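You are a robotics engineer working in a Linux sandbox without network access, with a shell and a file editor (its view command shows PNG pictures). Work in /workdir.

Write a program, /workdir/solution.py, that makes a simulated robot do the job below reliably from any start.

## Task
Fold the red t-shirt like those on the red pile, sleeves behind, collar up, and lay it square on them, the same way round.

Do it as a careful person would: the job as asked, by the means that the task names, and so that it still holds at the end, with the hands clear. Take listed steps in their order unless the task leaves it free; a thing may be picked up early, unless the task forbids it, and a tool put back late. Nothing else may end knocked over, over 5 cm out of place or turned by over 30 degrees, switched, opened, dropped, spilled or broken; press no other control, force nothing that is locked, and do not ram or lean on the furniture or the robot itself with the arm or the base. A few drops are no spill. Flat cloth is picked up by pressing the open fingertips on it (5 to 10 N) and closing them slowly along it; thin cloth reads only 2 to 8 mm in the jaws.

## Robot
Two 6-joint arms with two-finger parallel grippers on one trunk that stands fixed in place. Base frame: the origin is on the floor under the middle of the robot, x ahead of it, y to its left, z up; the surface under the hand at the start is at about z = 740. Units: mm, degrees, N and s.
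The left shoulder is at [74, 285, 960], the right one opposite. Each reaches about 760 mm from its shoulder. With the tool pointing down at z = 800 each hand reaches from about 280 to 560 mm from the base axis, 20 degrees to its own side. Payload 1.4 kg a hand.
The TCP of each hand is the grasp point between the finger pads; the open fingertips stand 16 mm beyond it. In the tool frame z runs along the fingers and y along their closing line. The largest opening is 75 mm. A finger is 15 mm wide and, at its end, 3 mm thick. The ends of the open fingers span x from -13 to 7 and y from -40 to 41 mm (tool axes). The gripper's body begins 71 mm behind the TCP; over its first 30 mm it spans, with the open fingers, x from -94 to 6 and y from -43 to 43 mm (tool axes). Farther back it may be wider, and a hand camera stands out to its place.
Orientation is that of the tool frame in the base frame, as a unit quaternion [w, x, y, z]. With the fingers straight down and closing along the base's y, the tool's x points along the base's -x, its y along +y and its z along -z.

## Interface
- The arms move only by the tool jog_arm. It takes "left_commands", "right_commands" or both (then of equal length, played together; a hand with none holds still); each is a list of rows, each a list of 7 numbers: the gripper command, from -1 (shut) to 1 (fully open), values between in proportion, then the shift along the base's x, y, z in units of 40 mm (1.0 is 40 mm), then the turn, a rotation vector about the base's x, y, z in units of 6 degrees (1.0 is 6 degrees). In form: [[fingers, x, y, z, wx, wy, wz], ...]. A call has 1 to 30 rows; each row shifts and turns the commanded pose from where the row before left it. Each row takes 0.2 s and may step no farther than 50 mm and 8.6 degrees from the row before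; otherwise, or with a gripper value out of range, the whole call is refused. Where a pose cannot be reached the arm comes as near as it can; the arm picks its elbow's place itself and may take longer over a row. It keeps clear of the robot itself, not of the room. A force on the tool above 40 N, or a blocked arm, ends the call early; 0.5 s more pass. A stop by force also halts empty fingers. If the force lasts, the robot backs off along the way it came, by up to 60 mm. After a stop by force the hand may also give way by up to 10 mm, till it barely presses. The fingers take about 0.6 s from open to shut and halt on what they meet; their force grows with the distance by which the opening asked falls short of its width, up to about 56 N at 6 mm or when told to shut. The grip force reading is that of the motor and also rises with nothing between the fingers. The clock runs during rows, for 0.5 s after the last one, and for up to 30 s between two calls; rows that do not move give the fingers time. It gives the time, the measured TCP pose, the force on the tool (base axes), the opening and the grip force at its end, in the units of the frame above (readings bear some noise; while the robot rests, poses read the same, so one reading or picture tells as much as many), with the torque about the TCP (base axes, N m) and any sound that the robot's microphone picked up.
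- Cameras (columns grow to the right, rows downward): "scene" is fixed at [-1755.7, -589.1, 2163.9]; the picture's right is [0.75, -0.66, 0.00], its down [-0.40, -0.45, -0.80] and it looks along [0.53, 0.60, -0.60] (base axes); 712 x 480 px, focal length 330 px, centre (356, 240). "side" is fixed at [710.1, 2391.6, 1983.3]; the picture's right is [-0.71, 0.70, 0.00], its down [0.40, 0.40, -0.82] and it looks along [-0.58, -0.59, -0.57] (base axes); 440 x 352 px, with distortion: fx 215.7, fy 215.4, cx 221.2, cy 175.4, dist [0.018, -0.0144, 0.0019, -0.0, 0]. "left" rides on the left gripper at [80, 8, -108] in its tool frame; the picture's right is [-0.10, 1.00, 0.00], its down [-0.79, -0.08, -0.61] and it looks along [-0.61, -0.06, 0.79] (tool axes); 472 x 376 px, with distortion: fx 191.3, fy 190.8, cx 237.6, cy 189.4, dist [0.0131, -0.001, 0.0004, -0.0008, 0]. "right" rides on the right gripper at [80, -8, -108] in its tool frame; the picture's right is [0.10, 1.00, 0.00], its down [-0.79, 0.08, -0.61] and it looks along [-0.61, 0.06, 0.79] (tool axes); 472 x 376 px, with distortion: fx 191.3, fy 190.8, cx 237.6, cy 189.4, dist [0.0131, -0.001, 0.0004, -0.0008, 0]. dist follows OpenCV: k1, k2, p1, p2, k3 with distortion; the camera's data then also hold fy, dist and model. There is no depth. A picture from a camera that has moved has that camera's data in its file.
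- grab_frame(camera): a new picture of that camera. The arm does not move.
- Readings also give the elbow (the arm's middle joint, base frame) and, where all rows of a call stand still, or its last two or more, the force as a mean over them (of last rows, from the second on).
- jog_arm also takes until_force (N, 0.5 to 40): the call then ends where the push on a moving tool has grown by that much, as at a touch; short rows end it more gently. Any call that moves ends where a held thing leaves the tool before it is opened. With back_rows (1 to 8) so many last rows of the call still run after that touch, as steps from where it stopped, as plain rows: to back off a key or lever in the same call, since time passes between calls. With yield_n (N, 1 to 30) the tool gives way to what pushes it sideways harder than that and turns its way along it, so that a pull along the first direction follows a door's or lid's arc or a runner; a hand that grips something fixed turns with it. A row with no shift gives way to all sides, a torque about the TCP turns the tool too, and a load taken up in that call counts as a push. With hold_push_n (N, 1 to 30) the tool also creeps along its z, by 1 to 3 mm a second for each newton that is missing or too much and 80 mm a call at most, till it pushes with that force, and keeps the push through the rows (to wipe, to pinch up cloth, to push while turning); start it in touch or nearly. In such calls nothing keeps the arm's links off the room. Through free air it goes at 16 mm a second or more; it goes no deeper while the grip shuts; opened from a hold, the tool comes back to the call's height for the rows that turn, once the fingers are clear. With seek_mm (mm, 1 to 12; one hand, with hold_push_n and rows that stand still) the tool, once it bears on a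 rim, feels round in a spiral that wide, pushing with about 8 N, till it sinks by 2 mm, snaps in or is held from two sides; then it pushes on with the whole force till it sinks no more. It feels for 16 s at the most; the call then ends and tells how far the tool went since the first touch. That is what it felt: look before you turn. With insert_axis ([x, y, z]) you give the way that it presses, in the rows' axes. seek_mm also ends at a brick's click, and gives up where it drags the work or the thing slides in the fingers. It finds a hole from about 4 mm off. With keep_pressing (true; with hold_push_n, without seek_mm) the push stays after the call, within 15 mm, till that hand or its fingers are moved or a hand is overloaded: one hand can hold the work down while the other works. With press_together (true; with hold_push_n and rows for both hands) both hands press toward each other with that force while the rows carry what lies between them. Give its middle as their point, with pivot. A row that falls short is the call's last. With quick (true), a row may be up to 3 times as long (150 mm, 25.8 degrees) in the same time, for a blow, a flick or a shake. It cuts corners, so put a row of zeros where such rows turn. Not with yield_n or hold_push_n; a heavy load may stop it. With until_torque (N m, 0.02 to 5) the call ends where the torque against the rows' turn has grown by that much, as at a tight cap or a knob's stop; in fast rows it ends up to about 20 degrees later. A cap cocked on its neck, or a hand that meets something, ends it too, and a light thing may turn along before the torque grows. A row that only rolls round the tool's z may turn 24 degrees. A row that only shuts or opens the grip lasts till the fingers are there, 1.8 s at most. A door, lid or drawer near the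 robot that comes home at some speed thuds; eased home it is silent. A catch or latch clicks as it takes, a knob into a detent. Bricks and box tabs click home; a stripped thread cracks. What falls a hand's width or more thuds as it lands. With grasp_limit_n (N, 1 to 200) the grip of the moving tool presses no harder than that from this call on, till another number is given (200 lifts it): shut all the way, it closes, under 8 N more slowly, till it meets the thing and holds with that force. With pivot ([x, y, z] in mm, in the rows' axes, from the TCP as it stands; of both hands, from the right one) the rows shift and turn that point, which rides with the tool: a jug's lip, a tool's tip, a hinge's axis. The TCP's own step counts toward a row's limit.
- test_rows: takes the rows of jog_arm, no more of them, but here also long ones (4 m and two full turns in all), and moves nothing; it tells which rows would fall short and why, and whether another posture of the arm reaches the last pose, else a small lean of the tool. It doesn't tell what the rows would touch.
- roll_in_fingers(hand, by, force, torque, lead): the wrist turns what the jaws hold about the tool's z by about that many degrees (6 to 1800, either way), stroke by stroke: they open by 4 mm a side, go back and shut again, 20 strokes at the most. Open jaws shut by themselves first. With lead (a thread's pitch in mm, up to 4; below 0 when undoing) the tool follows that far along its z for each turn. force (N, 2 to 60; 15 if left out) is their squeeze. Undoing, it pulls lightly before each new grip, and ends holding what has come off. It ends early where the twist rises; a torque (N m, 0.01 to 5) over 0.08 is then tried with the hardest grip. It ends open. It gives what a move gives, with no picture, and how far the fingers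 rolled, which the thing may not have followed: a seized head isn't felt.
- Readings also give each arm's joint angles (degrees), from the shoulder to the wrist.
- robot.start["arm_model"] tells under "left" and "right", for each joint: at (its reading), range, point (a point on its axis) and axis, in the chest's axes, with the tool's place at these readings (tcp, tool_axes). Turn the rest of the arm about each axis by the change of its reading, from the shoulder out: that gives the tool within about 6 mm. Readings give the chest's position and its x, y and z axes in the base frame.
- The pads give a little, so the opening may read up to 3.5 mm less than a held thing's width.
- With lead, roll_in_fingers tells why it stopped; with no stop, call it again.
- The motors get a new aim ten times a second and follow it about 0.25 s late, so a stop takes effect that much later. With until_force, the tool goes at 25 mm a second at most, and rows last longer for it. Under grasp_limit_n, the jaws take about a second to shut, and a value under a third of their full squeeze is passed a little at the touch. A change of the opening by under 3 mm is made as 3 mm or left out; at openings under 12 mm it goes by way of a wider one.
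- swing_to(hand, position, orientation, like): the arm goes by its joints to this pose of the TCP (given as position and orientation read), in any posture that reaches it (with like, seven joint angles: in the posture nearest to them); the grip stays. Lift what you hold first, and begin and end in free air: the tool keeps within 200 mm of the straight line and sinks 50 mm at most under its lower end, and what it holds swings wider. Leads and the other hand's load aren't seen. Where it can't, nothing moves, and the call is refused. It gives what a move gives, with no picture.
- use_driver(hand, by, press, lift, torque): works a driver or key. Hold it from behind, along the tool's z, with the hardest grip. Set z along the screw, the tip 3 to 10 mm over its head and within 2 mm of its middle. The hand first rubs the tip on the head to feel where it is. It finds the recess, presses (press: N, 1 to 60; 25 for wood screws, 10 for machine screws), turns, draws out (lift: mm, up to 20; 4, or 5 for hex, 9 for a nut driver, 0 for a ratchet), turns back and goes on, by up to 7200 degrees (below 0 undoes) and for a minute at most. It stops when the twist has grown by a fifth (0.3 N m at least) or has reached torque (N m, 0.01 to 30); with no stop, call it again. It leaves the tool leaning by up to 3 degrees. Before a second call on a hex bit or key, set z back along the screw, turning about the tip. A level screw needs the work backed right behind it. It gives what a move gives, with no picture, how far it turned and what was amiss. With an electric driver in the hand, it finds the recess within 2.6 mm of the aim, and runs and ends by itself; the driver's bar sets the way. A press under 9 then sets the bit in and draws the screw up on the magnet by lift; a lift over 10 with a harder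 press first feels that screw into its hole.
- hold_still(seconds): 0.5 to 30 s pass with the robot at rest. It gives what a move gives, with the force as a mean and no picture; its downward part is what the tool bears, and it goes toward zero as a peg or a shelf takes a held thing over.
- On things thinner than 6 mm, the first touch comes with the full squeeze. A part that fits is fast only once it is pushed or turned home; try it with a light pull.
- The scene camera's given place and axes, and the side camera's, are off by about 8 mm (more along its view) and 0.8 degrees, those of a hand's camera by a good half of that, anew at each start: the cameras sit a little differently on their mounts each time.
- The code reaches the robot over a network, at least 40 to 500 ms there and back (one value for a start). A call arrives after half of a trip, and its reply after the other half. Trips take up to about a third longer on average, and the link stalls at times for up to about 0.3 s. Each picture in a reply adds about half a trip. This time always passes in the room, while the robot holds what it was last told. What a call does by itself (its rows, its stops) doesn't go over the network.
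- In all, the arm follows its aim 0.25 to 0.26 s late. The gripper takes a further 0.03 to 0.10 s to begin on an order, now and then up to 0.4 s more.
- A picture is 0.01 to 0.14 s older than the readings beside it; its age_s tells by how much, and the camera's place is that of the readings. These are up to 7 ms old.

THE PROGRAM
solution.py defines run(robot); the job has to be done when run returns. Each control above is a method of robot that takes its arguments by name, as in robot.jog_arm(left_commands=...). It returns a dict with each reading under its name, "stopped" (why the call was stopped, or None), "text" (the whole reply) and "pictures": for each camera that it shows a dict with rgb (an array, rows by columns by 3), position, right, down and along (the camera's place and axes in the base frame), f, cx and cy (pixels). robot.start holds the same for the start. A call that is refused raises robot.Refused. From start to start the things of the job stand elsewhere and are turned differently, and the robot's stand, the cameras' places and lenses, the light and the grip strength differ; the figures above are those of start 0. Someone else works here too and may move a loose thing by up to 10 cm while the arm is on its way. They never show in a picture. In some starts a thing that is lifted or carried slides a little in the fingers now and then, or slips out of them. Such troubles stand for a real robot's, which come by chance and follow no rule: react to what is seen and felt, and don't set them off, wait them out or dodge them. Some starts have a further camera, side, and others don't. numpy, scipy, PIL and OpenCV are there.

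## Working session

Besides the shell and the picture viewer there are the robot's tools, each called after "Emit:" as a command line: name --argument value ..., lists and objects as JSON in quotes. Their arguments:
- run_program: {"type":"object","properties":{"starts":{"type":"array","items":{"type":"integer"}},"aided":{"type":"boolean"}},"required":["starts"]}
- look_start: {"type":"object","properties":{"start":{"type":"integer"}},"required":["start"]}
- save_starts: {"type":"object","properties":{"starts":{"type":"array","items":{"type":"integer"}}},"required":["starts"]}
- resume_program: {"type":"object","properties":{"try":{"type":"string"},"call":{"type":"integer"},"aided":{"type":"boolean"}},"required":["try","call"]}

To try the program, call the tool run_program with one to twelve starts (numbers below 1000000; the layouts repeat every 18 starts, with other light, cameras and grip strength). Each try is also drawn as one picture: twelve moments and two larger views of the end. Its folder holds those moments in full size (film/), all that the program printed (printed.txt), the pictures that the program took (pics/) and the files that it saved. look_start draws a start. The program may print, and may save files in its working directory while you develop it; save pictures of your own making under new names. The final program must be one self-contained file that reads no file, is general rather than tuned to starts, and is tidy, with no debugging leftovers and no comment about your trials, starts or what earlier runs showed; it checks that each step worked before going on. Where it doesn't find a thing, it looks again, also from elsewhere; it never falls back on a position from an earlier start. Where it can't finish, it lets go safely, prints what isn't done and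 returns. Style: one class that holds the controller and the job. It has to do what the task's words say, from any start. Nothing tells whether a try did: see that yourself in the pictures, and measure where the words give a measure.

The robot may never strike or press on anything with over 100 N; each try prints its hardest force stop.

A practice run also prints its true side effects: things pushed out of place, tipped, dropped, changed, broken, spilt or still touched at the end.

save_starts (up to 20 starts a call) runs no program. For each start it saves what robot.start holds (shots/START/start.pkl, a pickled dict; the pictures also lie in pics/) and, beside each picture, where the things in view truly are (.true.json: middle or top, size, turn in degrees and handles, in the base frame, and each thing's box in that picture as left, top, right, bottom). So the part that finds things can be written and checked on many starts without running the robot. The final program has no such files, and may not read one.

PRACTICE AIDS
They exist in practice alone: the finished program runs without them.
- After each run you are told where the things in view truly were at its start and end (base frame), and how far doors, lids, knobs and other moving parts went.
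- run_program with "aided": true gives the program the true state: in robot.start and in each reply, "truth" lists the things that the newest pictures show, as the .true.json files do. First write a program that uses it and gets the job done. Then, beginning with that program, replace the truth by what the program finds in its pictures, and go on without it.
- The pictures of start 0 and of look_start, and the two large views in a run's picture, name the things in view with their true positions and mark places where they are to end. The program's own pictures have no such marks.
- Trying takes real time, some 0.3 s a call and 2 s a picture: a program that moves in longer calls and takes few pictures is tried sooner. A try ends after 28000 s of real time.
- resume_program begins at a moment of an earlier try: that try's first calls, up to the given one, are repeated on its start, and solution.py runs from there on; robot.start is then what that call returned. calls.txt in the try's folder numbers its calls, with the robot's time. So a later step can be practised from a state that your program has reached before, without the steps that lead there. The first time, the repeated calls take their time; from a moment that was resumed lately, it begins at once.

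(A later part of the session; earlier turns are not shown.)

```bash
cd /workdir; cat src/a_geo.py src/b_see.py
```

```text
"""Folds a red t-shirt like those on the red pile and lays it on them.

The shirt is spread out face up, its lower half is folded under, and its sides are folded under as it
is let down on the pile. That takes both hands, so the pile is slid into their reach and back again.

Lengths are in mm, in the robot's base frame. Headings, yaws and leans are in degrees.
Pairs of values hold the left hand's first.
"""
import cv2
import numpy as np
from scipy import ndimage
from scipy.spatial.transform import Rotation

HANDS = ("left", "right")
UP = np.array([0.0, 0.0, 1.0])
TABLE = 740.0                   # height of the table top
PILE_TOP = TABLE + 36           # height of the pile's outline ...
FULL_PILE_TOP = PILE_TOP + 16   # ... and with the shirt on it
FINGERTIP = 16.0                # the fingertips stand this far beyond the TCP
JOINTS = [0, 1, 3, 4, 5, 6]     # the six real joints among the seven readings

# Where both hands can work: the halved shirt lies on the left, and the pile is slid up beside it.
# A folded shirt's "foot" is the middle of its near edge.
SHIRT_Y = 240.0
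WORK_HEADING = -5.0
WORK_PLACE = {"foot": np.array([290.0, -180.0, 0.0]), "heading": WORK_HEADING}

# The hem fold: its distance below the print, and the hands' way to their last place as (ahead, height).
BELOW_PRINT = 68.0
HEM_PATH = [(420, 385), (418, 345), (392, 305), (358, 268), (285, 228), (200, 178), (112, 110), (50, 52),
            (18, 18), (0, 0)]

# The side folds: where the hands pinch the halved shirt, and how wide they open for it.
PINCH_AHEAD = (16, 275)         # from its near edge
PINCH_ASIDE = (116, 90)         # from its middle line to the inner fingertip
PINCH_GAP = (56, 72)

# The hands' way over the pile, as (left of its middle line, height above it, twist of their line).
LOWERING = [(-55, 549, 16), (-55, 470, 14), (-37, 387, 10), (3, 325, 7)]
LEFTWARD = [(73, 287, 6), (143, 275, 5), (200, 275, 5)]
RIGHTWARD = [(140, 269, 0), (100, 247, 0), (54, 164, 0), (22, 95, 0), (0, 56, 0), (-55, 42, 0),
             (-110, 32, 0), (-115, 22, 0)]


# ---------------------------------------------------------------- geometry

def vec(*values):
    return np.array(values, float)


def unit(vector):
    return vector / np.linalg.norm(vector)


def rotation(vector):
    return cv2.Rodrigues(np.asarray(vector, float))[0]


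def rotation_vector(matrix):
    return Rotation.from_matrix(matrix).as_rotvec()


def axes_of(heading):
    """The level unit vectors along a heading and to the left of it."""
    c, s = np.cos(np.radians(heading)), np.sin(np.radians(heading))
    return vec(c, s, 0), vec(-s, c, 0)


def heading_of(vector):
    return np.degrees(np.arctan2(vector[1], vector[0]))


def at_height(point, z):
    return vec(point[0], point[1], z)


def bar(middle, length, heading=0.0):
    """The ends, left one first, of a level line that lies across the heading."""
    return middle + np.outer([0.5, -0.5], length * axes_of(heading)[1])


def middle_of(pile):
    return pile["foot"] + 184 * axes_of(pile["heading"])[0]


def tool_axes(yaw, lean=0.0, toward=None):
    """Fingers down and closing across the yaw, then leant so that they point `toward`."""
    across = axes_of(yaw if toward is None else toward)[1]
    return rotation(-np.radians(lean) * across) @ rotation(np.radians(yaw) * UP) @ np.diag([-1.0, 1, -1])


# -------------------------------------------------------------- kinematics

def read_arm(start, hand):
    model = start["arm_model"][hand]
    chest, frame = np.array(start["chest position"]), np.array(start["chest axes"]).T
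    limits = np.array(model["range"])[JOINTS] + [4, -4]
    limits[2, 0] = 30       # a straighter elbow is close to singular
    axes = np.array(model["axis"])[JOINTS] @ frame.T
    return {"at": np.radians(model["at"])[JOINTS],
            "limits": np.radians(limits).T,
            "points": np.array(model["point"])[JOINTS] @ frame.T + chest,
            "axes": axes / np.linalg.norm(axes, axis=1)[:, None],
            "tcp": frame @ model["tcp"] + chest,
            "tool": Rotation.from_matrix(frame @ np.array(model["tool_axes"]).T).as_matrix()}


def forward(arm, joints):
    """The tool's place and axes, and the joints' points and axes, at these joint angles."""
    turn, shift, points, axes = np.eye(3), np.zeros(3), [], []
    for point, axis, angle in zip(arm["points"], arm["axes"], joints - arm["at"]):
        points.append(turn @ point + shift)
        axes.append(turn @ axis)
        turn = turn @ rotation(axis * angle)
        shift = points[-1] - turn @ point
    return turn @ arm["tcp"] + shift, turn @ arm["tool"], np.array(points), np.array(axes)


def inverse(arm, place, axes, joints):
    """Joint angles that reach the place, with the tool's axes as near as the limits allow."""
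    weight = 10.0
    joints = np.clip(joints, *arm["limits"])
    for _ in range(40):
        now, now_axes, points, hinges = forward(arm, joints)
        error = np.r_[place - now, weight * rotation_vector(axes @ now_axes.T)]
        jacobian = np.vstack([np.cross(hinges, now - points).T, weight * hinges.T])
        damping = 20 + 30 * np.linalg.norm(error[:3])
        free, step = np.ones(6, bool), np.zeros(6)
        for _ in range(4):
            part = jacobian[:, free]
            rest = error - jacobian[:, ~free] @ step[~free]
            step[free] = np.linalg.solve(part.T @ part + damping * np.eye(free.sum()), part.T @ rest)
            allowed = np.clip(joints + step, *arm["limits"]) - joints
            blocked, step = np.abs(allowed - step) > 1e-9, allowed
            if not blocked.any():
                break
            free &= ~blocked
        joints = joints + step * min(1, 0.4 / max(np.abs(step).max(), 1e-9))
        if np.abs(step).max() < 1e-3:
            break
    return joints


def joint_errors(arm, joints):
    """Matrix from an arm's 18 error terms (offset, sag, backlash) to its joints' errors."""
    place, axes, points, hinges = forward(arm, joints)
    links = [(1, 1.2, (points[1] + points[2]) / 2), (2, 1.0, (points[2] + points[3]) / 2),
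             (4, 0.5, points[4]), (5, 0.8, place - 110 * axes[:, 2])]
    torque = sum(0.0098 * mass * (np.cross(UP, centre - points) * hinges).sum(1) * (np.arange(6) <= last)
                 for last, mass, centre in links)
    return np.hstack([np.eye(6), np.diag(torque), np.diag(np.tanh(torque / 0.08))])


def camera_errors(arm, joints, camera):
    """Matrix from those terms and the mount's six to the turn and shift of the hand's camera."""
    _, axes, points, hinges = forward(arm, joints)
    jacobian = np.vstack([hinges.T, np.cross(hinges, camera["position"] - points).T])
    return np.hstack([jacobian @ joint_errors(arm, joints), np.kron(np.eye(2), axes)])


# ---------------------------------------------------------------- pictures

def corrected(camera, error):
    turn = rotation(error[:3])
    return {**camera, "position": camera["position"] + error[3:],
            **{name: turn @ camera[name] for name in ("right", "down", "along")}}


def sample(camera, image, points):
    """The image's values where the camera sees the points; zero outside the picture."""
    rays = (points - camera["position"]).astype("f4")
    depth = np.maximum(rays @ np.float32(camera["along"]), 1)
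    x, y = rays @ np.float32(camera["right"]) / depth, rays @ np.float32(camera["down"]) / depth
    k1, k2, p1, p2, k3 = camera.get("dist", (0, 0, 0, 0, 0))
    r2 = np.minimum(x * x + y * y, 4)
    gain = 1 + r2 * (k1 + r2 * (k2 + r2 * k3))
    column = camera["cx"] + camera["f"] * (x * gain + 2 * p1 * x * y + p2 * (r2 + 2 * x * x))
    row = camera["cy"] + camera.get("fy", camera["f"]) * (y * gain + 2 * p2 * x * y + p1 * (r2 + 2 * y * y))
    return cv2.remap(image, (column - 0.5).astype("f4"), (row - 0.5).astype("f4"), cv2.INTER_LINEAR)


def grown(mask, by):
    return cv2.dilate(mask.astype("u1"), np.ones((2 * by + 1, 2 * by + 1))) > 0


def colour_layers(rgb):
    """Per pixel: redness (0 to 1), log brightness, is bare wood, is not hidden by the robot."""
    log = np.log(rgb.astype("f4") + 6)
    smooth = cv2.GaussianBlur(log, (0, 0), 1)
    warm, yellow, bright = smooth[..., 0] - smooth[..., 1], smooth[..., 1] - smooth[..., 2], smooth.mean(2)
    red = warm > 0.55
    likely = ~red & (yellow > 0.17) & (bright > 4.3)
    if not likely.any():
        likely = np.ones_like(red)
    warm0, yellow0, bright0 = (np.median(layer[likely]) for layer in (warm, yellow, bright))
    wood = (np.abs(warm - warm0) < 0.11) & (np.abs(yellow - yellow0) < 0.15) & (bright > bright0 - 0.55)
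    rim = grown(red, 3) & (bright > bright0 - 1) & (warm > warm0 - 0.05)
    robot = grown((warm < warm0 - 0.03) & (yellow < yellow0 - 0.12) & (bright < bright0 - 0.45), 3)
    known = red | wood | rim & grown(wood, 4)
    return np.dstack([np.clip((warm - 0.3) / 0.5, 0, 1), log.mean(2), ~grown(~wood, 1), known & ~robot]).astype("f4")


def table_features(camera, layers, points, blur, grain_weight):
    """The cloth's outline and the wood's grain as one camera sees them on the table, and their weights."""
    def soften(image, sigma=blur):
        return cv2.GaussianBlur(image, (0, 0), sigma)

    rays = (points - camera["position"]).astype("f4")
    distance = np.linalg.norm(rays, axis=2)
    quality = np.clip(-rays[..., 2] / distance * (400 / distance) ** 2, 0, 1)
    cloth, table = sample(camera, layers, points + 7 * UP), sample(camera, layers, points)
    known = soften(cloth[..., 3])
    outline = soften(cloth[..., 0] * cloth[..., 3]) / (known + 1e-3)
    wood = (table[..., 2] > 0.99).astype("f4")
    shade, bare = table[..., 1] * wood, soften(wood)
    grain = soften(shade) / (bare + 1e-3) - soften(shade, 4 * blur) / (soften(wood, 4 * blur) + 1e-3)
    weights = [np.clip(5 * known - 4, 0, 1) * (0.15 if grain_weight else 1),
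               np.clip(5 * bare - 4, 0, 1) * grain_weight]
    return [outline / 0.12, grain / 0.012], quality * np.array(weights), rays


def disagreement(value, weight, rays, cell):
    """Normal matrix and gradient, by each camera's turn and shift, of how the cameras differ on a feature."""
    def mean(images):
        return (images * weight).sum(0) / (weight.sum(0) + 1e-6)

    weight = weight / (1 + (value - mean(value)) ** 2)
    slope_x, slope_y = (mean(slope) for slope in np.gradient(value, cell, axis=(1, 2)))
    used = ((weight > 0.02).sum(0) > 1) & (np.hypot(slope_x, slope_y) > 0.01)
    slope, residual = np.c_[slope_x[used], slope_y[used]], value - mean(value)
    normal, gradient, weighted = np.zeros((6 * len(rays), 6 * len(rays))), np.zeros(6 * len(rays)), []
    for n, ray in enumerate(rays[:, used]):
        pull = np.c_[slope, -(slope * ray[:, :2]).sum(1) / ray[:, 2]]
        jacobian, block = -np.c_[np.cross(ray, pull), pull].astype(float), slice(6 * n, 6 * n + 6)
        weighted.append(jacobian * weight[n][used][:, None])
        normal[block, block] = weighted[-1].T @ jacobian
        gradient[block] = weighted[-1].T @ residual[n][used]
    weighted = np.hstack(weighted)
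    return normal - weighted.T @ (weighted / (weight.sum(0)[used][:, None] + 1e-6)), gradient


def fit_errors(cameras, design, spread):
    """The error terms with which all cameras agree on the table (Gauss-Newton, coarse to fine).

    design[n] takes the terms to the turn and shift of camera n; spread holds their likely sizes.
    """
    layers = [colour_layers(camera["rgb"]) for camera in cameras]
    terms, flat = np.zeros(len(spread)), np.vstack(design)
    for cell, blur, grain_weight in [(10, 24, 0)] * 3 + [(6, 12, 0)] * 3 + [(4, 6, 0.3)] * 3 + [(3, 3, 1)] * 4:
        points = np.dstack(np.broadcast_arrays(*np.ogrid[230:860:cell, -700:600:cell], TABLE))
        views = [table_features(corrected(camera, rows @ terms), layer, points, blur / cell, grain_weight)
                 for camera, layer, rows in zip(cameras, layers, design)]
        values, weights, rays = (np.array(part, "f4") for part in zip(*views))
        features = [disagreement(values[:, n], weights[:, n], rays, cell) for n in (0, 1)]
        normal, gradient = (sum(parts) * (cell / blur) ** 2 / 12 for parts in zip(*features))
        terms -= 1.3 * np.linalg.solve(flat.T @ normal @ flat + np.diag(spread ** -2.0),
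                                       flat.T @ gradient + terms / spread ** 2)
    return terms


# ------------------------------------------------------- shapes on the table

CELL = 2.0
GRID = np.dstack(np.broadcast_arrays(*np.ogrid[100:940:CELL, -900:760:CELL], 0.0))


def red_map(cameras, height):
    """Which cells of the grid look red at this height; near and steep views count the most."""
    points = GRID + height * UP
    total, weight = 0, 1e-9
    for camera in cameras:
        seen = sample(camera, colour_layers(camera["rgb"]), points)
        rays = (points - camera["position"]) / 400
        quality = (rays[..., 2] ** 2 / (rays ** 2).sum(2) ** 2) ** 2 * (seen[..., 3] > 0.99)
        total, weight = total + quality * seen[..., 0], weight + quality
    return ndimage.binary_opening(cv2.GaussianBlur(total / weight, (0, 0), 0.7) > 0.5, np.ones((2, 2)))


def red_shapes(cameras, height, span=(-np.inf, np.inf)):
    """The red things of this height within this span of y, each with its outline, its area and its print.

    Things that touch are parted at the narrow place between them.
    """
    def filled(cells):
        return ndimage.binary_fill_holes(ndimage.binary_closing(cells, np.ones((13, 13))))

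    red = red_map(cameras, height)
    cloth = filled(red) & filled(red_map(cameras, TABLE + 4)) & (GRID[..., 1] > span[0]) & (GRID[..., 1] < span[1])
    cores = ndimage.label(ndimage.distance_transform_edt(cloth) * CELL > 45)[0]
    cores, count = ndimage.label((cores > 0) & (np.bincount(cores.ravel())[cores] * CELL ** 2 > 1200))
    owner = cloth * cores[tuple(ndimage.distance_transform_edt(cores == 0, return_indices=True)[1])]
    shapes = []
    for mask in (ndimage.binary_propagation(cores == n, mask=owner == n) for n in range(1, count + 1)):
        if mask.sum() * CELL ** 2 > 15000:
            edge = max(cv2.findContours(mask.astype("u1"), cv2.RETR_EXTERNAL, cv2.CHAIN_APPROX_NONE)[0], key=len)
            pale = ndimage.binary_erosion(mask, iterations=3) & ~red
            patches = ndimage.label(grown(pale, 5))[0] * pale
            largest = pale & (patches == np.bincount(patches[pale], minlength=1).argmax())
            shapes.append({"outline": evenly(GRID[edge[::-1, 0, 1], edge[::-1, 0, 0], :2]),
                           "area": GRID[mask][:, :2], "print": GRID[largest][:, :2]})
    return shapes


def middle_y(shape):
    return shape["area"][:, 1].mean()


def shows_print(shape):
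    return len(shape["print"]) * CELL ** 2 >= 1200


def evenly(outline):
    """A closed outline, smoothed, running anticlockwise with a point every millimetre."""
    outline = ndimage.gaussian_filter1d(outline, 1.0, axis=0, mode="wrap")
    closed = np.vstack([outline, outline[:1]])
    if (closed[:-1, 0] * closed[1:, 1] - closed[1:, 0] * closed[:-1, 1]).sum() < 0:
        closed = closed[::-1]
    along = np.r_[0, np.cumsum(np.linalg.norm(np.diff(closed, axis=0), axis=1))]
    return np.stack([np.interp(np.arange(along[-1]), along, column) for column in closed.T], 1)


def bends(outline, span):
    """How far the outline turns at each point, judged over this span; corners that jut out are positive."""
    before, after = outline - np.roll(outline, span, 0), np.roll(outline, -span, 0) - outline
    return np.degrees(np.arctan2(before[:, 0] * after[:, 1] - before[:, 1] * after[:, 0], (before * after).sum(1)))


def corners(outline, span, least):
    """Indices of the corners that turn by at least this much."""
    bend = bends(outline, span)
    return np.flatnonzero((bend == ndimage.maximum_filter1d(bend, 2 * span - 1, mode="wrap")) & (bend > least))


def edge_from(outline, index, first, last):
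    """Middle, direction (away from the index) and roughness of the outline between these offsets."""
    points = outline[(index + np.linspace(first, last, 30).astype(int)) % len(outline)]
    middle = points.mean(0)
    _, spread, directions = np.linalg.svd(points - middle)
    return middle, directions[0] * np.sign(directions[0] @ (points[-1] - points[0])), spread[1] / 30 ** 0.5


def crossing(point, direction, other, other_direction):
    return point + direction * np.linalg.solve(np.c_[direction, -other_direction], other - point)[0]


def hem_corners(shape):
    """The hem's corners in a heap, each as (corner, way along the hem, way along the side seam); else None.

    One forms the heap's long tip; the other is the square corner about a hem's width from it.
    """
    outline, middle = shape["outline"], shape["area"].mean(0)
    tip = outline[np.argmax(np.linalg.norm(outline - middle, axis=1))]
    found = []
    for index in corners(outline, 24, 50):
        to_tip = tip - outline[index]
        distance = np.linalg.norm(to_tip)
        edges = [edge_from(outline, index, 10 * way, 45 * way) for way in (1, -1)]
        hem, seam = sorted(edges, key=lambda edge: -edge[1] @ to_tip)
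        if 280 < distance < 470 and abs(hem[1] @ seam[1]) < 0.6 and hem[1] @ to_tip > 0.8 * distance:
            misfit = hem[2] + seam[2] + abs(distance - 370) / 40
            found.append((misfit, crossing(*hem[:2], *seam[:2]), hem[1], seam[1]))
    if not found:
        return None
    square = min(found, key=lambda entry: entry[0])[1:]
    outward = unit(tip - middle)
    sideways = vec(-outward[1], outward[0])
    way = np.sign(sideways @ (square[0] - middle))
    near_tip = np.linalg.norm(outline - tip, axis=1) < 90
    index = np.argmax(np.where(near_tip, outline @ (outward + 0.8 * way * sideways), -np.inf))
    point, seam, _ = edge_from(outline, index, 12 * way, 90 * way)
    hem = way * vec(-seam[1], seam[0])
    end = np.percentile((outline[near_tip & ((outline - point) @ hem < 22)] - point) @ seam, 10)
    return (point + end * seam, hem, seam), square


def rectangle(shape, clear_to=np.inf):
    """A folded shirt's heading (judged from its outline up to this y), foot, width and length."""
    outline = shape["outline"]
    clear = outline[:, 1] < max(clear_to, outline[:, 1].min() + 100)
    steps = (np.roll(outline, -10, 0) - np.roll(outline, 10, 0))[clear]
    angles = np.arctan2(steps[:, 1], steps[:, 0])
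    mean = np.exp(4j * angles).mean()
    for _ in range(3):
        agrees = np.cos(4 * angles - np.angle(mean)) > 0.8
        mean = np.exp(4j * angles[agrees]).mean()
    heading = np.degrees(np.angle(mean)) / 4
    along, left = axes_of(heading)
    ahead, aside = outline @ along[:2], outline @ left[:2]

    def sides(values, others):
        inner = np.abs(others - (others.max() + others.min()) / 2) < 0.35 * np.ptp(others)
        low = values < (values.max() + values.min()) / 2
        return np.median(values[inner & low]), np.median(values[inner & ~low])

    near, (right_side, left_side) = sides(ahead, aside)[0], sides(aside, ahead)
    return {"heading": heading, "foot": near * along + (left_side + right_side) / 2 * left,
            "width": left_side - right_side, "length": ahead.max() - near}


def extent(shape, point, way):
    """The two places (lowest first) where the line through the point along `way` leaves the shape."""
    offsets = shape["outline"] - point[:2]
    along = offsets[np.abs(offsets @ vec(-way[1], way[0])) < 12] @ way[:2]
    return np.median(along[along < along.mean()]), np.median(along[along > along.mean()])


def collar_tips(shape, along, left):
    """The two tips of the collar, left one first, at the far end of a shirt that lies face up; else None."""
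    outline = shape["outline"]
    bend, ahead, aside = bends(outline, 14), outline @ along[:2], (outline - shape["print"].mean(0)) @ left[:2]
    tips = [index for index in corners(outline, 14, 18) if ahead[index] > ahead.max() - 70]
    pairs = []
    for a in tips:
        for b in tips:
            misfit = abs(aside[a] - aside[b] - 138) + abs(ahead[a] - ahead[b]) / 2 + abs(aside[a] + aside[b]) / 4
            if misfit < 50:
                pairs.append((misfit - (bend[a] + bend[b]) / 4, a, b))
    return outline[list(min(pairs)[1:])] if pairs else None


def print_start(shape, along):
    """Where the print begins, measured along this direction."""
    return np.percentile(shape["print"] @ along[:2], 3)


def stage_of(shape):
    """How the shirt lies: "spread" or "halved" (both face up, collar away from the robot), or in a "heap"."""
    box = rectangle(shape)
    if not shows_print(shape) or abs(box["heading"]) > 20:
        return "heap"
    along, left = axes_of(box["heading"])
    below_print = print_start(shape, along) - box["foot"] @ along
    low, high = extent(shape, at_height(shape["print"].mean(0), 0) - 55 * along, left)
    if min(-low, high) > 150 and 15 < below_print < 110 and 320 < box["length"] < 410:
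        return "halved"
    return "spread" if min(-low, high) > 150 and 220 < below_print < 400 else "heap"


def still_there(cameras, shape, height):
    """Whether these close pictures show the shape's edge where it was."""
    outline = shape["outline"]
    steps = (np.roll(outline, -8, 0) - np.roll(outline, 8, 0))[::8]
    outward = 14 * steps[:, ::-1] * [1, -1] / np.linalg.norm(steps, axis=1)[:, None]
    points = np.insert([outline[::8] - outward, outline[::8] + outward], 2, height, axis=2)
    votes = []
    for camera in cameras:
        inside, outside = sample(camera, colour_layers(camera["rgb"]), points)
        rays = points[1] - camera["position"]
        clear = (inside[:, 3] > 0.99) & (outside[:, 3] > 0.99) & (-rays[:, 2] > 0.55 * np.linalg.norm(rays, axis=1))
        votes += list(((inside[:, 0] > 0.5) & (outside[:, 0] < 0.5))[clear])
    return len(votes) < 10 or np.mean(votes) > 0.4


def stacking_fault(shape, pile):
    """What is amiss with the shirt that lies on top in this shape, given the pile as it was before; else None."""
    axes = np.array(axes_of(pile["heading"]))[:, :2].T
    ahead, aside = ((shape["outline"] - pile["foot"][:2]) @ axes).T
    if not shows_print(shape):
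        return "it does not lie face up"
    if abs(((shape["print"].mean(0) - pile["foot"][:2]) @ axes)[1]) > 25:
        return "it does not lie in the middle of the pile"
    if max(np.abs(aside).max() - pile["width"] / 2, -ahead.min(), ahead.max() - pile["length"]) > 30:
        return "it sticks out over the pile"
    return None
```

```bash
cd /workdir; cat src/c_ctl.py
```

```text
# ------------------------------------------------------ controller and job

class ShirtFolder:
    """Moves both hands, measures what the hand cameras see, and does the job step by step.

    A pose is (the fingertips' point, the tool's axes). A stop is a dict with a pose for one hand or for
    each and, if wanted, a finger "gap", a "pace" (mm a row) and a least number of "rows".
    """

    def __init__(self, robot):
        self.robot, self.state = robot, robot.start
        self.troubles = (RuntimeError, ValueError, robot.Refused)
        self.arms = {hand: read_arm(robot.start, hand) for hand in HANDS}
        self.errors = {hand: np.zeros(24) for hand in HANDS}
        self.gaps = {hand: self.state[f"{hand}_gripper_width"] for hand in HANDS}
        self.sent, self.aims = {}, {}       # each hand's commanded pose, and the true joint angles that it stands for
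        self.holding = ()                   # the hands that should have cloth in them
        self.home = self.pile = None        # where the pile belongs, and where it was last seen
        self.start_from_readings()

    # ---- readings

    def joints(self, hand):
        return np.radians(self.state[f"{hand}_joint angles"])[JOINTS]

    def joint_error(self, hand, joints):
        return joint_errors(self.arms[hand], joints) @ self.errors[hand][:18]

    def true_joints(self, hand):
        return self.joints(hand) + self.joint_error(hand, self.joints(hand))

    def start_from_readings(self):
        for hand in HANDS:
            turn = Rotation.from_quat(np.roll(self.state[f"{hand}_orientation"], -1))
            self.sent[hand] = np.array(self.state[f"{hand}_position"]), turn.as_matrix()
            self.aims[hand] = self.true_joints(hand)

    def fingertips(self, hand, joints=None):
        """The pose at these true joint angles (left out: now)."""
        place, axes = forward(self.arms[hand], self.true_joints(hand) if joints is None else joints)[:2]
        return place + FINGERTIP * axes[:, 2], axes

    def aimed(self, hand):
        return self.fingertips(hand, self.aims[hand])

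    def lag(self, hand):
        return np.array(self.state[f"{hand}_position"]) - self.sent[hand][0]

    def has_cloth(self, hand, least=0.5):
        return least < self.state[f"{hand}_gripper_width"] < 15

    # ---- poses

    def bearing(self, hand, point):
        return heading_of(point - self.arms[hand]["points"][0])

    def solve(self, hand, point, axes, joints=None):
        if joints is None:
            joints = np.radians([-self.bearing(hand, point), 20, 90, 50, 90, 0])
        return inverse(self.arms[hand], point - FINGERTIP * axes[:, 2], axes, joints)

    def reaches(self, hand, point, axes, slack=0.03):
        got, got_axes = self.fingertips(hand, self.solve(hand, point, axes))
        return np.linalg.norm(got - point) < 1 and np.linalg.norm(rotation_vector(got_axes @ axes.T)) < slack

    def pose(self, hand, point, yaw, least_lean=0):
        """A pose at the point, leant away from the shoulder as little as it takes."""
        point = np.asarray(point, float)
        for lean in range(least_lean, 126, 5):
            axes = tool_axes(yaw, lean, self.bearing(hand, point))
            if self.reaches(hand, point, axes):
                break
        return point, axes

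    def pinch_pose(self, hand, point, yaw, most_lean=48):
        """A pose with both fingertips on the surface at the point, as near to upright and to the yaw as can be.

        Pressed down, the fingertips slide a little away from the shoulder. Leant further, the camera would touch.
        """
        bearing = self.bearing(hand, point)
        options = [(lean, share * (bearing - yaw))
                   for lean in range(0, most_lean + 1, 3) for share in (0, 0.15, 0.3, 0.5, 0.75, 1)]
        for lean, swing in sorted(options, key=lambda option: option[0] + abs(option[1])):
            tip = point - 5 * axes_of(bearing)[0] + 7 * np.sin(np.radians(lean)) * UP
            axes = tool_axes(yaw + swing, lean)
            if self.reaches(hand, tip - 15 * UP, axes) and self.reaches(hand, tip + 12 * UP, axes):
                return tip, axes
        return None

    def view_pose(self, hand, x, y, z=1050, yaw=0, lean=8):
        return vec(x, y, z), tool_axes(yaw, lean, self.bearing(hand, vec(x, y, z)) if yaw else 0)

    def both(self, points, yaws, least_lean=0, **options):
        """A stop for both hands."""
        leans = np.broadcast_to(least_lean, 2)
        return {**{hand: self.pose(hand, *wanted) for hand, *wanted in zip(HANDS, points, yaws, leans)}, **options}

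    def shifted(self, poses, by, **options):
        return {**{hand: (point + by, axes) for hand, (point, axes) in poses.items()}, **options}

    # ---- motion

    def plan(self, stop, hands):
        """Rows of true joint angles and finger gaps that lead from the last aim to a stop."""
        ways, count = {}, stop.get("rows", 1)
        for hand in hands:
            point, axes = self.aimed(hand)
            goal = self.fingertips(hand, self.solve(hand, *stop[hand])) if hand in stop else (point, axes)
            shift, turn = goal[0] - point, rotation_vector(goal[1] @ axes.T)
            needed = max(np.linalg.norm(shift) / stop.get("pace", 45), np.degrees(np.linalg.norm(turn)) / 7.5)
            ways[hand], count = (point, axes, shift, turn), max(count, int(np.ceil(needed)))
        rows = [{} for _ in range(count)]
        for hand, (point, axes, shift, turn) in ways.items():
            wanted = np.broadcast_to(stop.get("gap", self.gaps[hand]), 2)[HANDS.index(hand)]
            gaps = np.linspace(self.gaps[hand], wanted if hand in stop else self.gaps[hand], count + 1)
            for n, row in enumerate(rows, 1):
                if hand in stop:
                    pose = point + shift * n / count, rotation(turn * n / count) @ axes
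                    self.aims[hand] = self.solve(hand, *pose, self.aims[hand])
                row[hand] = self.aims[hand], gaps[n]
            self.gaps[hand] = gaps[-1]
        return rows

    def commands(self, row):
        """The jog_arm rows (mostly one) that take the commanded poses to a planned row."""
        steps, count = {}, 1
        for hand, (joints, gap) in row.items():
            place, axes = forward(self.arms[hand], joints - self.joint_error(hand, joints))[:2]
            shift, turn = place - self.sent[hand][0], np.degrees(rotation_vector(axes @ self.sent[hand][1].T))
            steps[hand], self.sent[hand] = (min(gap / 37.5 - 1, 1.0), shift, turn), (place, axes)
            count = max(count, 1 + int(max(np.linalg.norm(shift) / 49.5, np.linalg.norm(turn) / 8.5)))
        return [{hand: [grip, *(shift / 40 / count), *(turn / 6 / count)]
                 for hand, (grip, shift, turn) in steps.items()}] * count

    def jog(self, rows):
        self.state = self.robot.jog_arm(**{f"{hand}_commands": [row[hand] for row in rows] for hand in rows[0]})

    def distance_to(self, row):
        return sum(np.linalg.norm(self.fingertips(hand, joints)[0] - self.fingertips(hand)[0])
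                   + abs(gap - self.state[f"{hand}_gripper_width"]) for hand, (joints, gap) in row.items())

    def move(self, *stops, tries=3):
        """Go through the stops, seeing that held cloth stays held. A move that is cut short is taken up again."""
        hands = [hand for hand in HANDS if any(hand in stop for stop in stops)] or HANDS
        track = [(number, row, command) for number, stop in enumerate(stops)
                 for row in self.plan(stop, hands) for command in self.commands(row)]
        for first in range(0, len(track), 30):
            part = track[first:first + 30]
            self.jog([command for _, _, command in part])
            cut_short = self.state["stopped"] or "out of reach" in self.state["text"]
            dropped = [hand for hand in self.holding if not self.has_cloth(hand)]
            if not cut_short and not dropped:
                continue
            self.start_from_readings()
            number, row, _ = min(part, key=lambda entry: self.distance_to(entry[1]))
            self.gaps.update({hand: gap for hand, (_, gap) in row.items()})
            if dropped:
                raise RuntimeError(f"the shirt slipped out of the {dropped[0]} hand")
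            if tries == 0:
                raise RuntimeError(f"the arms were stopped: {self.state['stopped'] or 'out of reach'}")
            rest = stops[number + (not self.state["stopped"]):]
            if rest:
                self.move(*rest, tries=tries - 1)
            return

    # ---- looking

    def picture(self, hand):
        camera = self.robot.grab_frame(camera=hand)["pictures"][hand]
        return corrected(camera, camera_errors(self.arms[hand], self.joints(hand), camera) @ self.errors[hand])

    def look(self, **places):
        """Pictures from above the table, with the hands at these places (the arguments of view_pose)."""
        self.move({**{hand: self.view_pose(hand, *place) for hand, place in places.items()}, "gap": 8})
        return [self.picture(hand) for hand in places]

    def survey(self, y, height, span=(-np.inf, np.inf)):
        """The red shape nearest to this y, from views of the nearer hand; if it sees none, from other places too."""
        hand, other = HANDS if y > 0 else HANDS[::-1]
        side, cameras = 1 if y > 0 else -1, []
        self.move({other: self.view_pose(other, 260, -side * 330, 1000)})
        for spread, reach in ((120, 408), (260, 470)):
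            places = [(255, side * np.clip(abs(y) + shift, 60, 540), 1030, 0, 3) for shift in (spread, -spread)]
            cameras += [self.look(**{hand: place})[0] for place in places + [(reach, y, 1090, 0, 28)]]
            shapes = red_shapes(cameras, height, span)
            if shapes:
                return min(shapes, key=lambda shape: abs(middle_y(shape) - y))
        raise RuntimeError("no red cloth is to be seen where it should lie")

    def calibrate(self):
        """Find the joints' and the camera mounts' errors from views of the table; give those views."""
        views = [((282, 280), (282, -120)),
                 ((408, 280, 1096, 0, 28), (408, -120, 1096, 0, 28)),
                 ((520, 200, 865, -12, 15), (520, -200, 865, 12, 15)),
                 ((400, 200, 964, 80, 5), (400, -200, 964, -80, 5)),
                 ((400, 380, 844, -90, 0), (400, -200, 844, 90, 0)),
                 ((282, 130), (282, -400))]
        cameras, design = [], np.zeros((2 * len(views), 6, 48 + 12 * len(views)))
        for left, right in views:
            for side, camera in enumerate(self.look(left=left, right=right)):
                n, hand = len(cameras), HANDS[side]
                design[n, :, 24 * side:24 * side + 24] = camera_errors(self.arms[hand], self.joints(hand), camera)
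                design[n, :, 48 + 6 * n:54 + 6 * n] = np.eye(6)
                cameras.append(camera)
        offsets = [1.2, 0.7, 0.7, 1.5, 1.2, 2]
        sag = [0.01, 0.05, 0.1, 0.5, 0.5, 0.5]
        backlash = [0.01, 0.1, 0.1, 0.4, 0.4, 0.4]
        per_arm = np.r_[np.radians(offsets + sag + backlash + [0.3] * 3), [2.5] * 3]
        per_picture = np.r_[np.radians([0.15] * 3), [1.0] * 3]
        terms = fit_errors(cameras, design, np.r_[np.tile(per_arm, 2), np.tile(per_picture, len(cameras))])
        for side, hand in enumerate(HANDS):
            self.errors[hand] = terms[24 * side:24 * side + 24]
            self.aims[hand] = self.aims[hand] + self.joint_error(hand, self.aims[hand])
        return [corrected(camera, rows @ terms) for camera, rows in zip(cameras, design)]

    # ---- handling cloth

    def hover(self, poses, gap, *expected):
        """Bring the open fingers over these poses, and see that each (shape, height) still lies where it was."""
        if not all(poses.values()):
            raise RuntimeError("the hands cannot reach the cloth")
        self.move(self.shifted(poses, 70 * UP, gap=gap))
        cameras = [self.picture(hand) for hand in HANDS if expected]
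        if not all(still_there(cameras, *thing) for thing in expected):
            raise RuntimeError("the cloth has been moved")

    def pinch(self, poses, least=0.5):
        """Press the open fingertips on the cloth and close them slowly; give the points that they hold.

        Fingers that catch nothing, or less than the least thickness, spread the cloth again and press harder.
        """
        gaps, trying = [self.gaps[hand] for hand in HANDS], poses
        for attempt, depth in enumerate((15, 21, 27)):
            rows = int(max(gaps[HANDS.index(hand)] for hand in trying) / 6.5)
            if attempt == 0:
                self.move(self.shifted(poses, 12 * UP, pace=35), self.shifted(poses, -12 * UP, rows=2))
            else:
                self.move(self.shifted(trying, -12 * UP, gap=gaps, rows=rows), {"rows": 2})
            self.move(self.shifted(trying, (2 - depth) * UP), self.shifted(trying, -depth * UP, gap=0, rows=rows),
                      {"rows": 2})
            trying = {hand: pose for hand, pose in poses.items() if not self.has_cloth(hand, least)}
            if not trying:
                break
        if not all(self.has_cloth(hand) for hand in poses):
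            raise RuntimeError("the fingers did not get hold of the cloth")
        self.holding += tuple(poses)
        return np.array([self.fingertips(hand)[0] for hand in poses])

    def stretch(self):
        """Draw the hands apart until the cloth between them is taut; give their level distance."""
        (left, left_axes), (right, right_axes) = (self.aimed(hand) for hand in HANDS)
        way = unit(at_height(left - right, 0))
        for extra in range(6, 50, 6):
            self.move({"left": (left + extra * way, left_axes), "right": (right - extra * way, right_axes)})
            if (self.lag("left") - self.lag("right")) @ way < -11:
                break
        return (self.fingertips("left")[0] - self.fingertips("right")[0]) @ way

    def let_go(self, sweep=0 * UP, gap=24):
        """Open the fingers, slide them off the cloth by the sweep and draw them back."""
        poses, self.holding = {hand: self.aimed(hand) for hand in HANDS}, ()
        back = [{hand: (point + sweep + by * (UP - axes[:, 2]) / 2, axes) for hand, (point, axes) in poses.items()}
                for by in (0, 30, 110)]
        self.move({**poses, "gap": gap}, {"rows": 2}, {**back[0], "pace": 10}, {**back[1], "pace": 20}, back[2])

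    def put_down(self):
        """After a mishap: lay what a hand still holds on the table, open the fingers and lift them clear."""
        self.start_from_readings()
        self.holding = ()
        for hand, side in zip(HANDS, (1, -1)):
            if self.has_cloth(hand) and self.gaps[hand] == 0 and self.aimed(hand)[0][2] > TABLE + 100:
                ends = np.array([vec(400, 330, TABLE + 20), vec(400, -20, TABLE + 20)])
                self.move(self.both(ends + 560 * UP, (0, 0)), self.both(ends + [120, -40 * side, 300], (0, 0), pace=30),
                          self.both(ends, (0, 0), pace=30))
        self.let_go()
```

```bash
cd /workdir; cat src/d_job.py src/e_run.py
```

```text
    # ---- spreading the shirt and folding its hem under

    def spread_out(self, heap, y):
        """Hang the shirt up by its hem's corners and lay it face up around this y, the hem toward the robot."""
        found = hem_corners(heap)
        if not found:
            raise RuntimeError("the corners of the hem are not to be seen")
        (tip, hem, seam), (corner, other_hem, other_seam) = found
        yaws = vec(heading_of(seam) + 90, heading_of(other_hem) - 90)
        poses = {"left": self.pinch_pose("left", at_height(tip + 10 * hem + 25 * seam, TABLE), yaws[0])}
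        for inward, most_lean in ((11, 36), (25, 39), (35, 42), (45, 45), (52, 48)):
            point = at_height(corner + 22 * other_hem + inward * other_seam, TABLE)
            poses["right"] = self.pinch_pose("right", point, yaws[1], most_lean)
            if poses["right"]:
                break
        self.hover(poses, 38, (heap, TABLE + 4))
        held = self.pinch(poses)

        shear = 71 - inward         # the left hand holds this much farther from the hem than the right one
        drop, hanging = np.array([-shear * UP, 0 * UP]), (80, 0)
        self.move(self.both(held + [[0, -20, 150], [-40, -40, 150]], yaws + [20, 0]),
                  self.both(bar(vec(430, y, 1050), 350), (60, 10)),
                  self.both(bar(vec(400, y, 1440), 390) + drop, hanging, 90))
        width = self.stretch()
        self.move(*[self.both(bar(vec(x, y, z), width) + drop, hanging, 100, pace=30)
                    for x, z in ((520, 1430), (620, 1405), (670, 1350), (700, 1230 + shear))], {"rows": 2})

        ends, lengths = bar(vec(285, y, TABLE + 15), width) - [[0, 0, 0], [shear, 0, 0]], (430, 430 + shear)
        self.move(*[self.both(ends + np.outer(lengths, [1 - share, 0, (1 - share ** 1.15) ** (1 / 1.15)]), hanging,
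                              pace=30 if share < 0.9 else 18) for share in (0.15, 0.35, 0.6, 0.8, 0.93, 1)])
        self.let_go()

    def fold_hem(self, shirt):
        """Lift the shirt by its seams below the print and draw it down on the table, so that the hem trails under."""
        along, left = axes_of(1.3)      # the spread shirt's weave runs a little askew
        middle = at_height(shirt["print"].mean(0), TABLE)
        middle += (print_start(shirt, along) - BELOW_PRINT - middle @ along) * along
        low, high = extent(shirt, middle, left)
        poses = {hand: self.pinch_pose(hand, middle + offset * left, 90)
                 for hand, offset in zip(HANDS, (high - 16, low + 16))}
        self.hover(poses, 40, (shirt, TABLE + 5))
        held = self.pinch(poses)

        width = max(np.linalg.norm(held[0] - held[1]), 395)
        self.move(self.both(held + 160 * UP, (90, 90)), self.both(bar(vec(540, SHIRT_Y - 40, 1150), width), (80, 90)))
        ends = bar(vec(286, SHIRT_Y, TABLE + 12), self.stretch(), WORK_HEADING)
        stops = [self.both(ends + ahead * axes_of(WORK_HEADING)[0] + height * UP, (80, 90),
                           pace=30 if ahead > 20 else 18) for ahead, height in HEM_PATH]
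        self.move(stops[0], {"rows": 4}, *stops[1:])
        self.let_go()

    # ---- sliding the pile

    def find_pile(self, y, top):
        """Measure the pile near this y. Its left side may touch the shirt, so its print gives its middle line."""
        shape = self.survey(y, top, (-np.inf, y + 200))
        pile = {**rectangle(shape, y + 90), "shape": shape, "top": top}
        if top == PILE_TOP and shows_print(shape):
            left = axes_of(pile["heading"])[1]
            pile["foot"] += (at_height(shape["print"].mean(0), 0) - pile["foot"]) @ left * left
        if abs(pile["foot"][1] - y) > 200 or not 290 < pile["length"] < 430:
            raise RuntimeError("the pile is not to be seen where it should stand")
        self.pile = pile

    def pushing_poses(self, contacts, side):
        """Poses of the right hand against the pile's side at these (point, heading), and the fingers' gap; else None.

        The fingertips lead a little. For a far pile the fingers also lean ahead, and then stand closer together.
        """
        leads, cost, slack = ((5, 2, -1, -4), 4, 0.03) if side > 0 else ((5, 12, 20), 1.5, 0.2)
        options = [(ahead, lead) for ahead in range(0, 49, 4) for lead in leads]
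        for ahead, lead in sorted(options, key=lambda option: option[0] + cost * abs(option[1] - 5)):
            gap, poses = np.clip(8 / np.sin(np.radians(ahead + 0.1)), 14, 64), []
            for point, heading in contacts:
                along, left = axes_of(heading)
                lean = rotation(np.radians(side * lead) * along) @ rotation(-np.radians(ahead) * left)
                axes = lean @ tool_axes(heading - 90 * side)
                lowest = min((axes @ [x, y * (gap / 2 + 3), 0])[2] for x in (-13, 7) for y in (-1, 1))
                poses.append((at_height(point - 7 * axes[:, 0], TABLE - lowest), axes))
            if all(self.reaches("right", *pose, slack) for pose in (poses[1], poses[-2])):
                return poses, gap
        return None

    def push(self, travel, turn, clearance):
        """Slide the pile's middle by the travel (mostly sideways) and turn it; False if the fingers come down on it."""
        along, left = axes_of(self.pile["heading"] + turn / 2)
        side = np.sign(travel @ left)

        def contact(share, distance):
            heading = self.pile["heading"] + share * turn
            ahead, aside = axes_of(heading)
            return middle_of(self.pile) + share * travel + offset * ahead - side * distance * aside, heading

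        for _ in range(8):
            # Pushed off its middle, the pile turns.
            offset = (125 ** 2 * np.radians(turn) * side - 140 * travel @ along) / abs(travel @ left)
            offset = np.clip(offset, -100, 100)
            way = [(0, clearance), (0, 160), (0.08, 132), (0.3, 132), (0.6, 132), (1, 132), (1, 165)]
            found = self.pushing_poses([contact(*place) for place in way], side)
            if found:
                break
            travel = travel + 0.12 * abs(travel @ left) * along
        else:
            raise RuntimeError("the right hand cannot reach the side of the pile")

        (first, *strokes, last), gap = [{"right": pose} for pose in found[0]], found[1]
        self.move(self.shifted(first, 120 * UP, gap=gap), self.shifted(first, 50 * UP), {**first, "pace": 20},
                  {"rows": 1})
        if self.lag("right")[2] > 11:
            self.move(self.shifted(first, 120 * UP))
            return False
        # A far-stretched arm rises as it pushes. Pressed on the table, the fingertips stay at the lowest shirt.
        press, level = 4 + (side > 0) * 16 * np.hypot(*first["right"][1][:2, 2]), np.inf
        for stroke in strokes:
            self.move(self.shifted(stroke, -press * UP, pace=20))
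            height = self.fingertips("right")[0][2]
            level = min(level, height)
            press = min(press + max(0, height - level - 3), 28)
        self.move({**last, "pace": 20}, self.shifted(last, 120 * UP))
        return True

    def move_pile(self, goal):
        """Push the pile, stroke by stroke and with a look after each, to the goal (a foot and a heading)."""
        clearance = 190
        for _ in range(8):
            along, left = axes_of(self.pile["heading"])
            travel = middle_of(goal) - middle_of(self.pile)
            sideways = abs(travel @ left)
            if sideways < 20:
                return
            share = 1 / np.ceil(sideways / 170)
            lengthways = np.clip(1.3 * travel @ along, -sideways / 2, sideways / 2)
            travel = share * (travel @ left * left + lengthways * along)
            turn = np.clip(share * (goal["heading"] - self.pile["heading"]), -sideways / 8, sideways / 8)
            if not self.push(travel, turn, clearance):
                clearance, travel = clearance + 25, 0 * UP
            self.find_pile(self.pile["foot"][1] + travel[1], self.pile["top"])
        raise RuntimeError("the pile does not go where it is pushed")

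    # ---- folding the sides under, onto the pile

    def pinch_side(self, shirt):
        """Take the halved shirt where its right side is to fold; give how far beyond its foot the left hand holds."""
        box = rectangle(shirt)
        along, left = axes_of(box["heading"])
        chest, tips = at_height(shirt["print"].mean(0), TABLE), collar_tips(shirt, along, left)
        heading = box["heading"] if tips is None else heading_of(tips.mean(0) - chest[:2])
        axis, across = axes_of(heading)

        def at_near_edge(aside):
            point = chest - aside * across
            return point - (point - box["foot"]) @ along / (axis @ along) * axis

        aside = np.add(PINCH_ASIDE, np.divide(PINCH_GAP, 2))
        near = at_near_edge(aside[0]) + PINCH_AHEAD[0] * axis
        far = at_near_edge(0) + PINCH_AHEAD[1] * axis - aside[1] * across

        poses = {"right": self.pinch_pose("right", far, heading)}
        self.move({"left": self.view_pose("left", 280, 330, 950)})
        self.hover(poses, PINCH_GAP[1], (shirt, TABLE + 10))
        held = self.pinch(poses, least=4)[0]    # this thick with the hem, which lies below
        self.move({"right": (held + 12 * UP, tool_axes(heading + 25, 36, 60)), "pace": 10})     # room for the left
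        poses = {"left": self.pinch_pose("left", near, heading + 5)}
        self.hover(poses, PINCH_GAP[0])
        return (self.pinch(poses)[0] - at_near_edge(0)) @ axis

    def fold_onto_pile(self, inset):
        """Let the hanging shirt down on the pile, first leftward, then back to the right: each side trails under."""
        heading, foot = self.pile["heading"], at_height(self.pile["foot"], PILE_TOP + 6)
        along, left = axes_of(heading)
        yaws = (heading + 5, heading)
        held = np.array([self.fingertips(hand)[0] for hand in HANDS])
        span, pull = np.linalg.norm(held[1] - held[0]), 0

        def line(aside, height, twist, roll=0):
            """The hands' places. The shirt hangs a little toward the robot, and is shorter from the far hand."""
            middle = foot + (inset + 2 + span / 2 + 0.06 * height) * along + aside * left + height * UP
            inward = unit(roll * left - (1 - roll) * UP)
            return bar(middle, span + pull, heading - twist + 90) + np.outer([0, 5], inward)

        def low(aside, height, twist, roll=0):
            """A stop with the far hand rolled outward by this share, so that its fingers lie along the cloth."""
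            near, far = line(aside, height, twist, roll)
            axes = rotation(np.radians(55 * roll) * along) @ tool_axes(heading, 20 - 8 * roll)
            return {"left": self.pose("left", near, yaws[0], 45), "right": (far, axes),
                    "pace": 25 if height > 80 else 15}

        self.move(self.both(held + [0, 20, 150], (heading + 5, heading + 25), (0, 35)),
                  self.both(line(310, 400, 10), (heading + 5, heading + 15)), self.both(line(170, 555, 16), yaws))
        span, pull = self.stretch(), 12
        high = [self.both(line(*place), yaws, (lean, 0), pace=25) for place, lean in zip(LOWERING, (0, 0, 0, 45))]
        self.move(high[0], {"rows": 10}, *high[1:], *[low(*place) for place in LEFTWARD], {"rows": 3})
        self.move(*[low(*place, roll=np.clip((145 - place[0]) / 200, 0, 1)) for place in RIGHTWARD])
        self.let_go(-14 * left, 16)

    # ---- the job

    def find_things(self):
        """Calibrate, and tell the shirt from the pile that stands to its right; give the shirt."""
        cameras = self.calibrate()
        for y in (None, -150, 150):
            if y is not None:
                cameras += self.look(left=(400, y + 230, 1090, 0, 20), right=(400, y - 230, 1090, 0, 20))
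            flat, raised = red_shapes(cameras, TABLE + 4), red_shapes(cameras, PILE_TOP)
            if len(flat) > 1 and raised:
                self.pile = {**rectangle(min(raised, key=middle_y)), "top": PILE_TOP}
                return max(flat, key=middle_y)
        raise RuntimeError("the shirt and the pile are not both to be seen")

    def find_shirt(self, y, height):
        return self.survey(y, height, (self.pile["foot"][1] + 150, np.inf))

    def fold(self, shirt):
        """Take the shirt on from the stage that it is in. The look after each step tells whether it worked."""
        y = max(90, self.pile["foot"][1] + 447 + 340 * max(0, np.sin(np.radians(self.pile["heading"]))))
        shirt = shirt or self.find_shirt(y, TABLE + 5)
        if stage_of(shirt) == "heap":
            self.spread_out(shirt, y)
            shirt = self.find_shirt(y, TABLE + 5)
        if stage_of(shirt) == "spread":
            self.fold_hem(shirt)
            shirt = self.find_shirt(SHIRT_Y, TABLE + 10)
        if stage_of(shirt) != "halved":
            raise RuntimeError("the shirt does not lie flat and face up")
        self.find_pile(self.pile["foot"][1], PILE_TOP)
        self.home = self.home or self.pile
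        self.move_pile(WORK_PLACE)
        self.fold_onto_pile(self.pinch_side(self.find_shirt(SHIRT_Y, TABLE + 10)))

    def stack_shirt(self):
        shirt = self.find_things()
        for tries_left in (3, 2, 1, 0):
            try:
                self.fold(shirt)
                break
            except self.troubles:
                self.put_down()
                shirt = None
                if not tries_left:
                    raise
        below = {**self.home, "foot": self.pile["foot"], "heading": self.pile["heading"]}
        self.find_pile(below["foot"][1], FULL_PILE_TOP)
        fault = stacking_fault(self.pile["shape"], below)
        if fault:
            raise RuntimeError(fault)

    def return_pile(self):
        for tries_left in (2, 1, 0):
            try:
                if self.home:
                    self.move_pile(self.home)
                return
            except self.troubles:
                self.put_down()
                if not tries_left:
                    raise
                self.find_pile(self.pile["foot"][1], self.pile["top"])

    def work(self):
        for step, goal in ((self.stack_shirt, "the shirt folded neatly on the pile"),
                           (self.return_pile, "the pile back in its place")):
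            try:
                step()
            except self.troubles as trouble:
                print(f"Not done: {goal} ({trouble}).")


def run(robot):
    ShirtFolder(robot).work()
```

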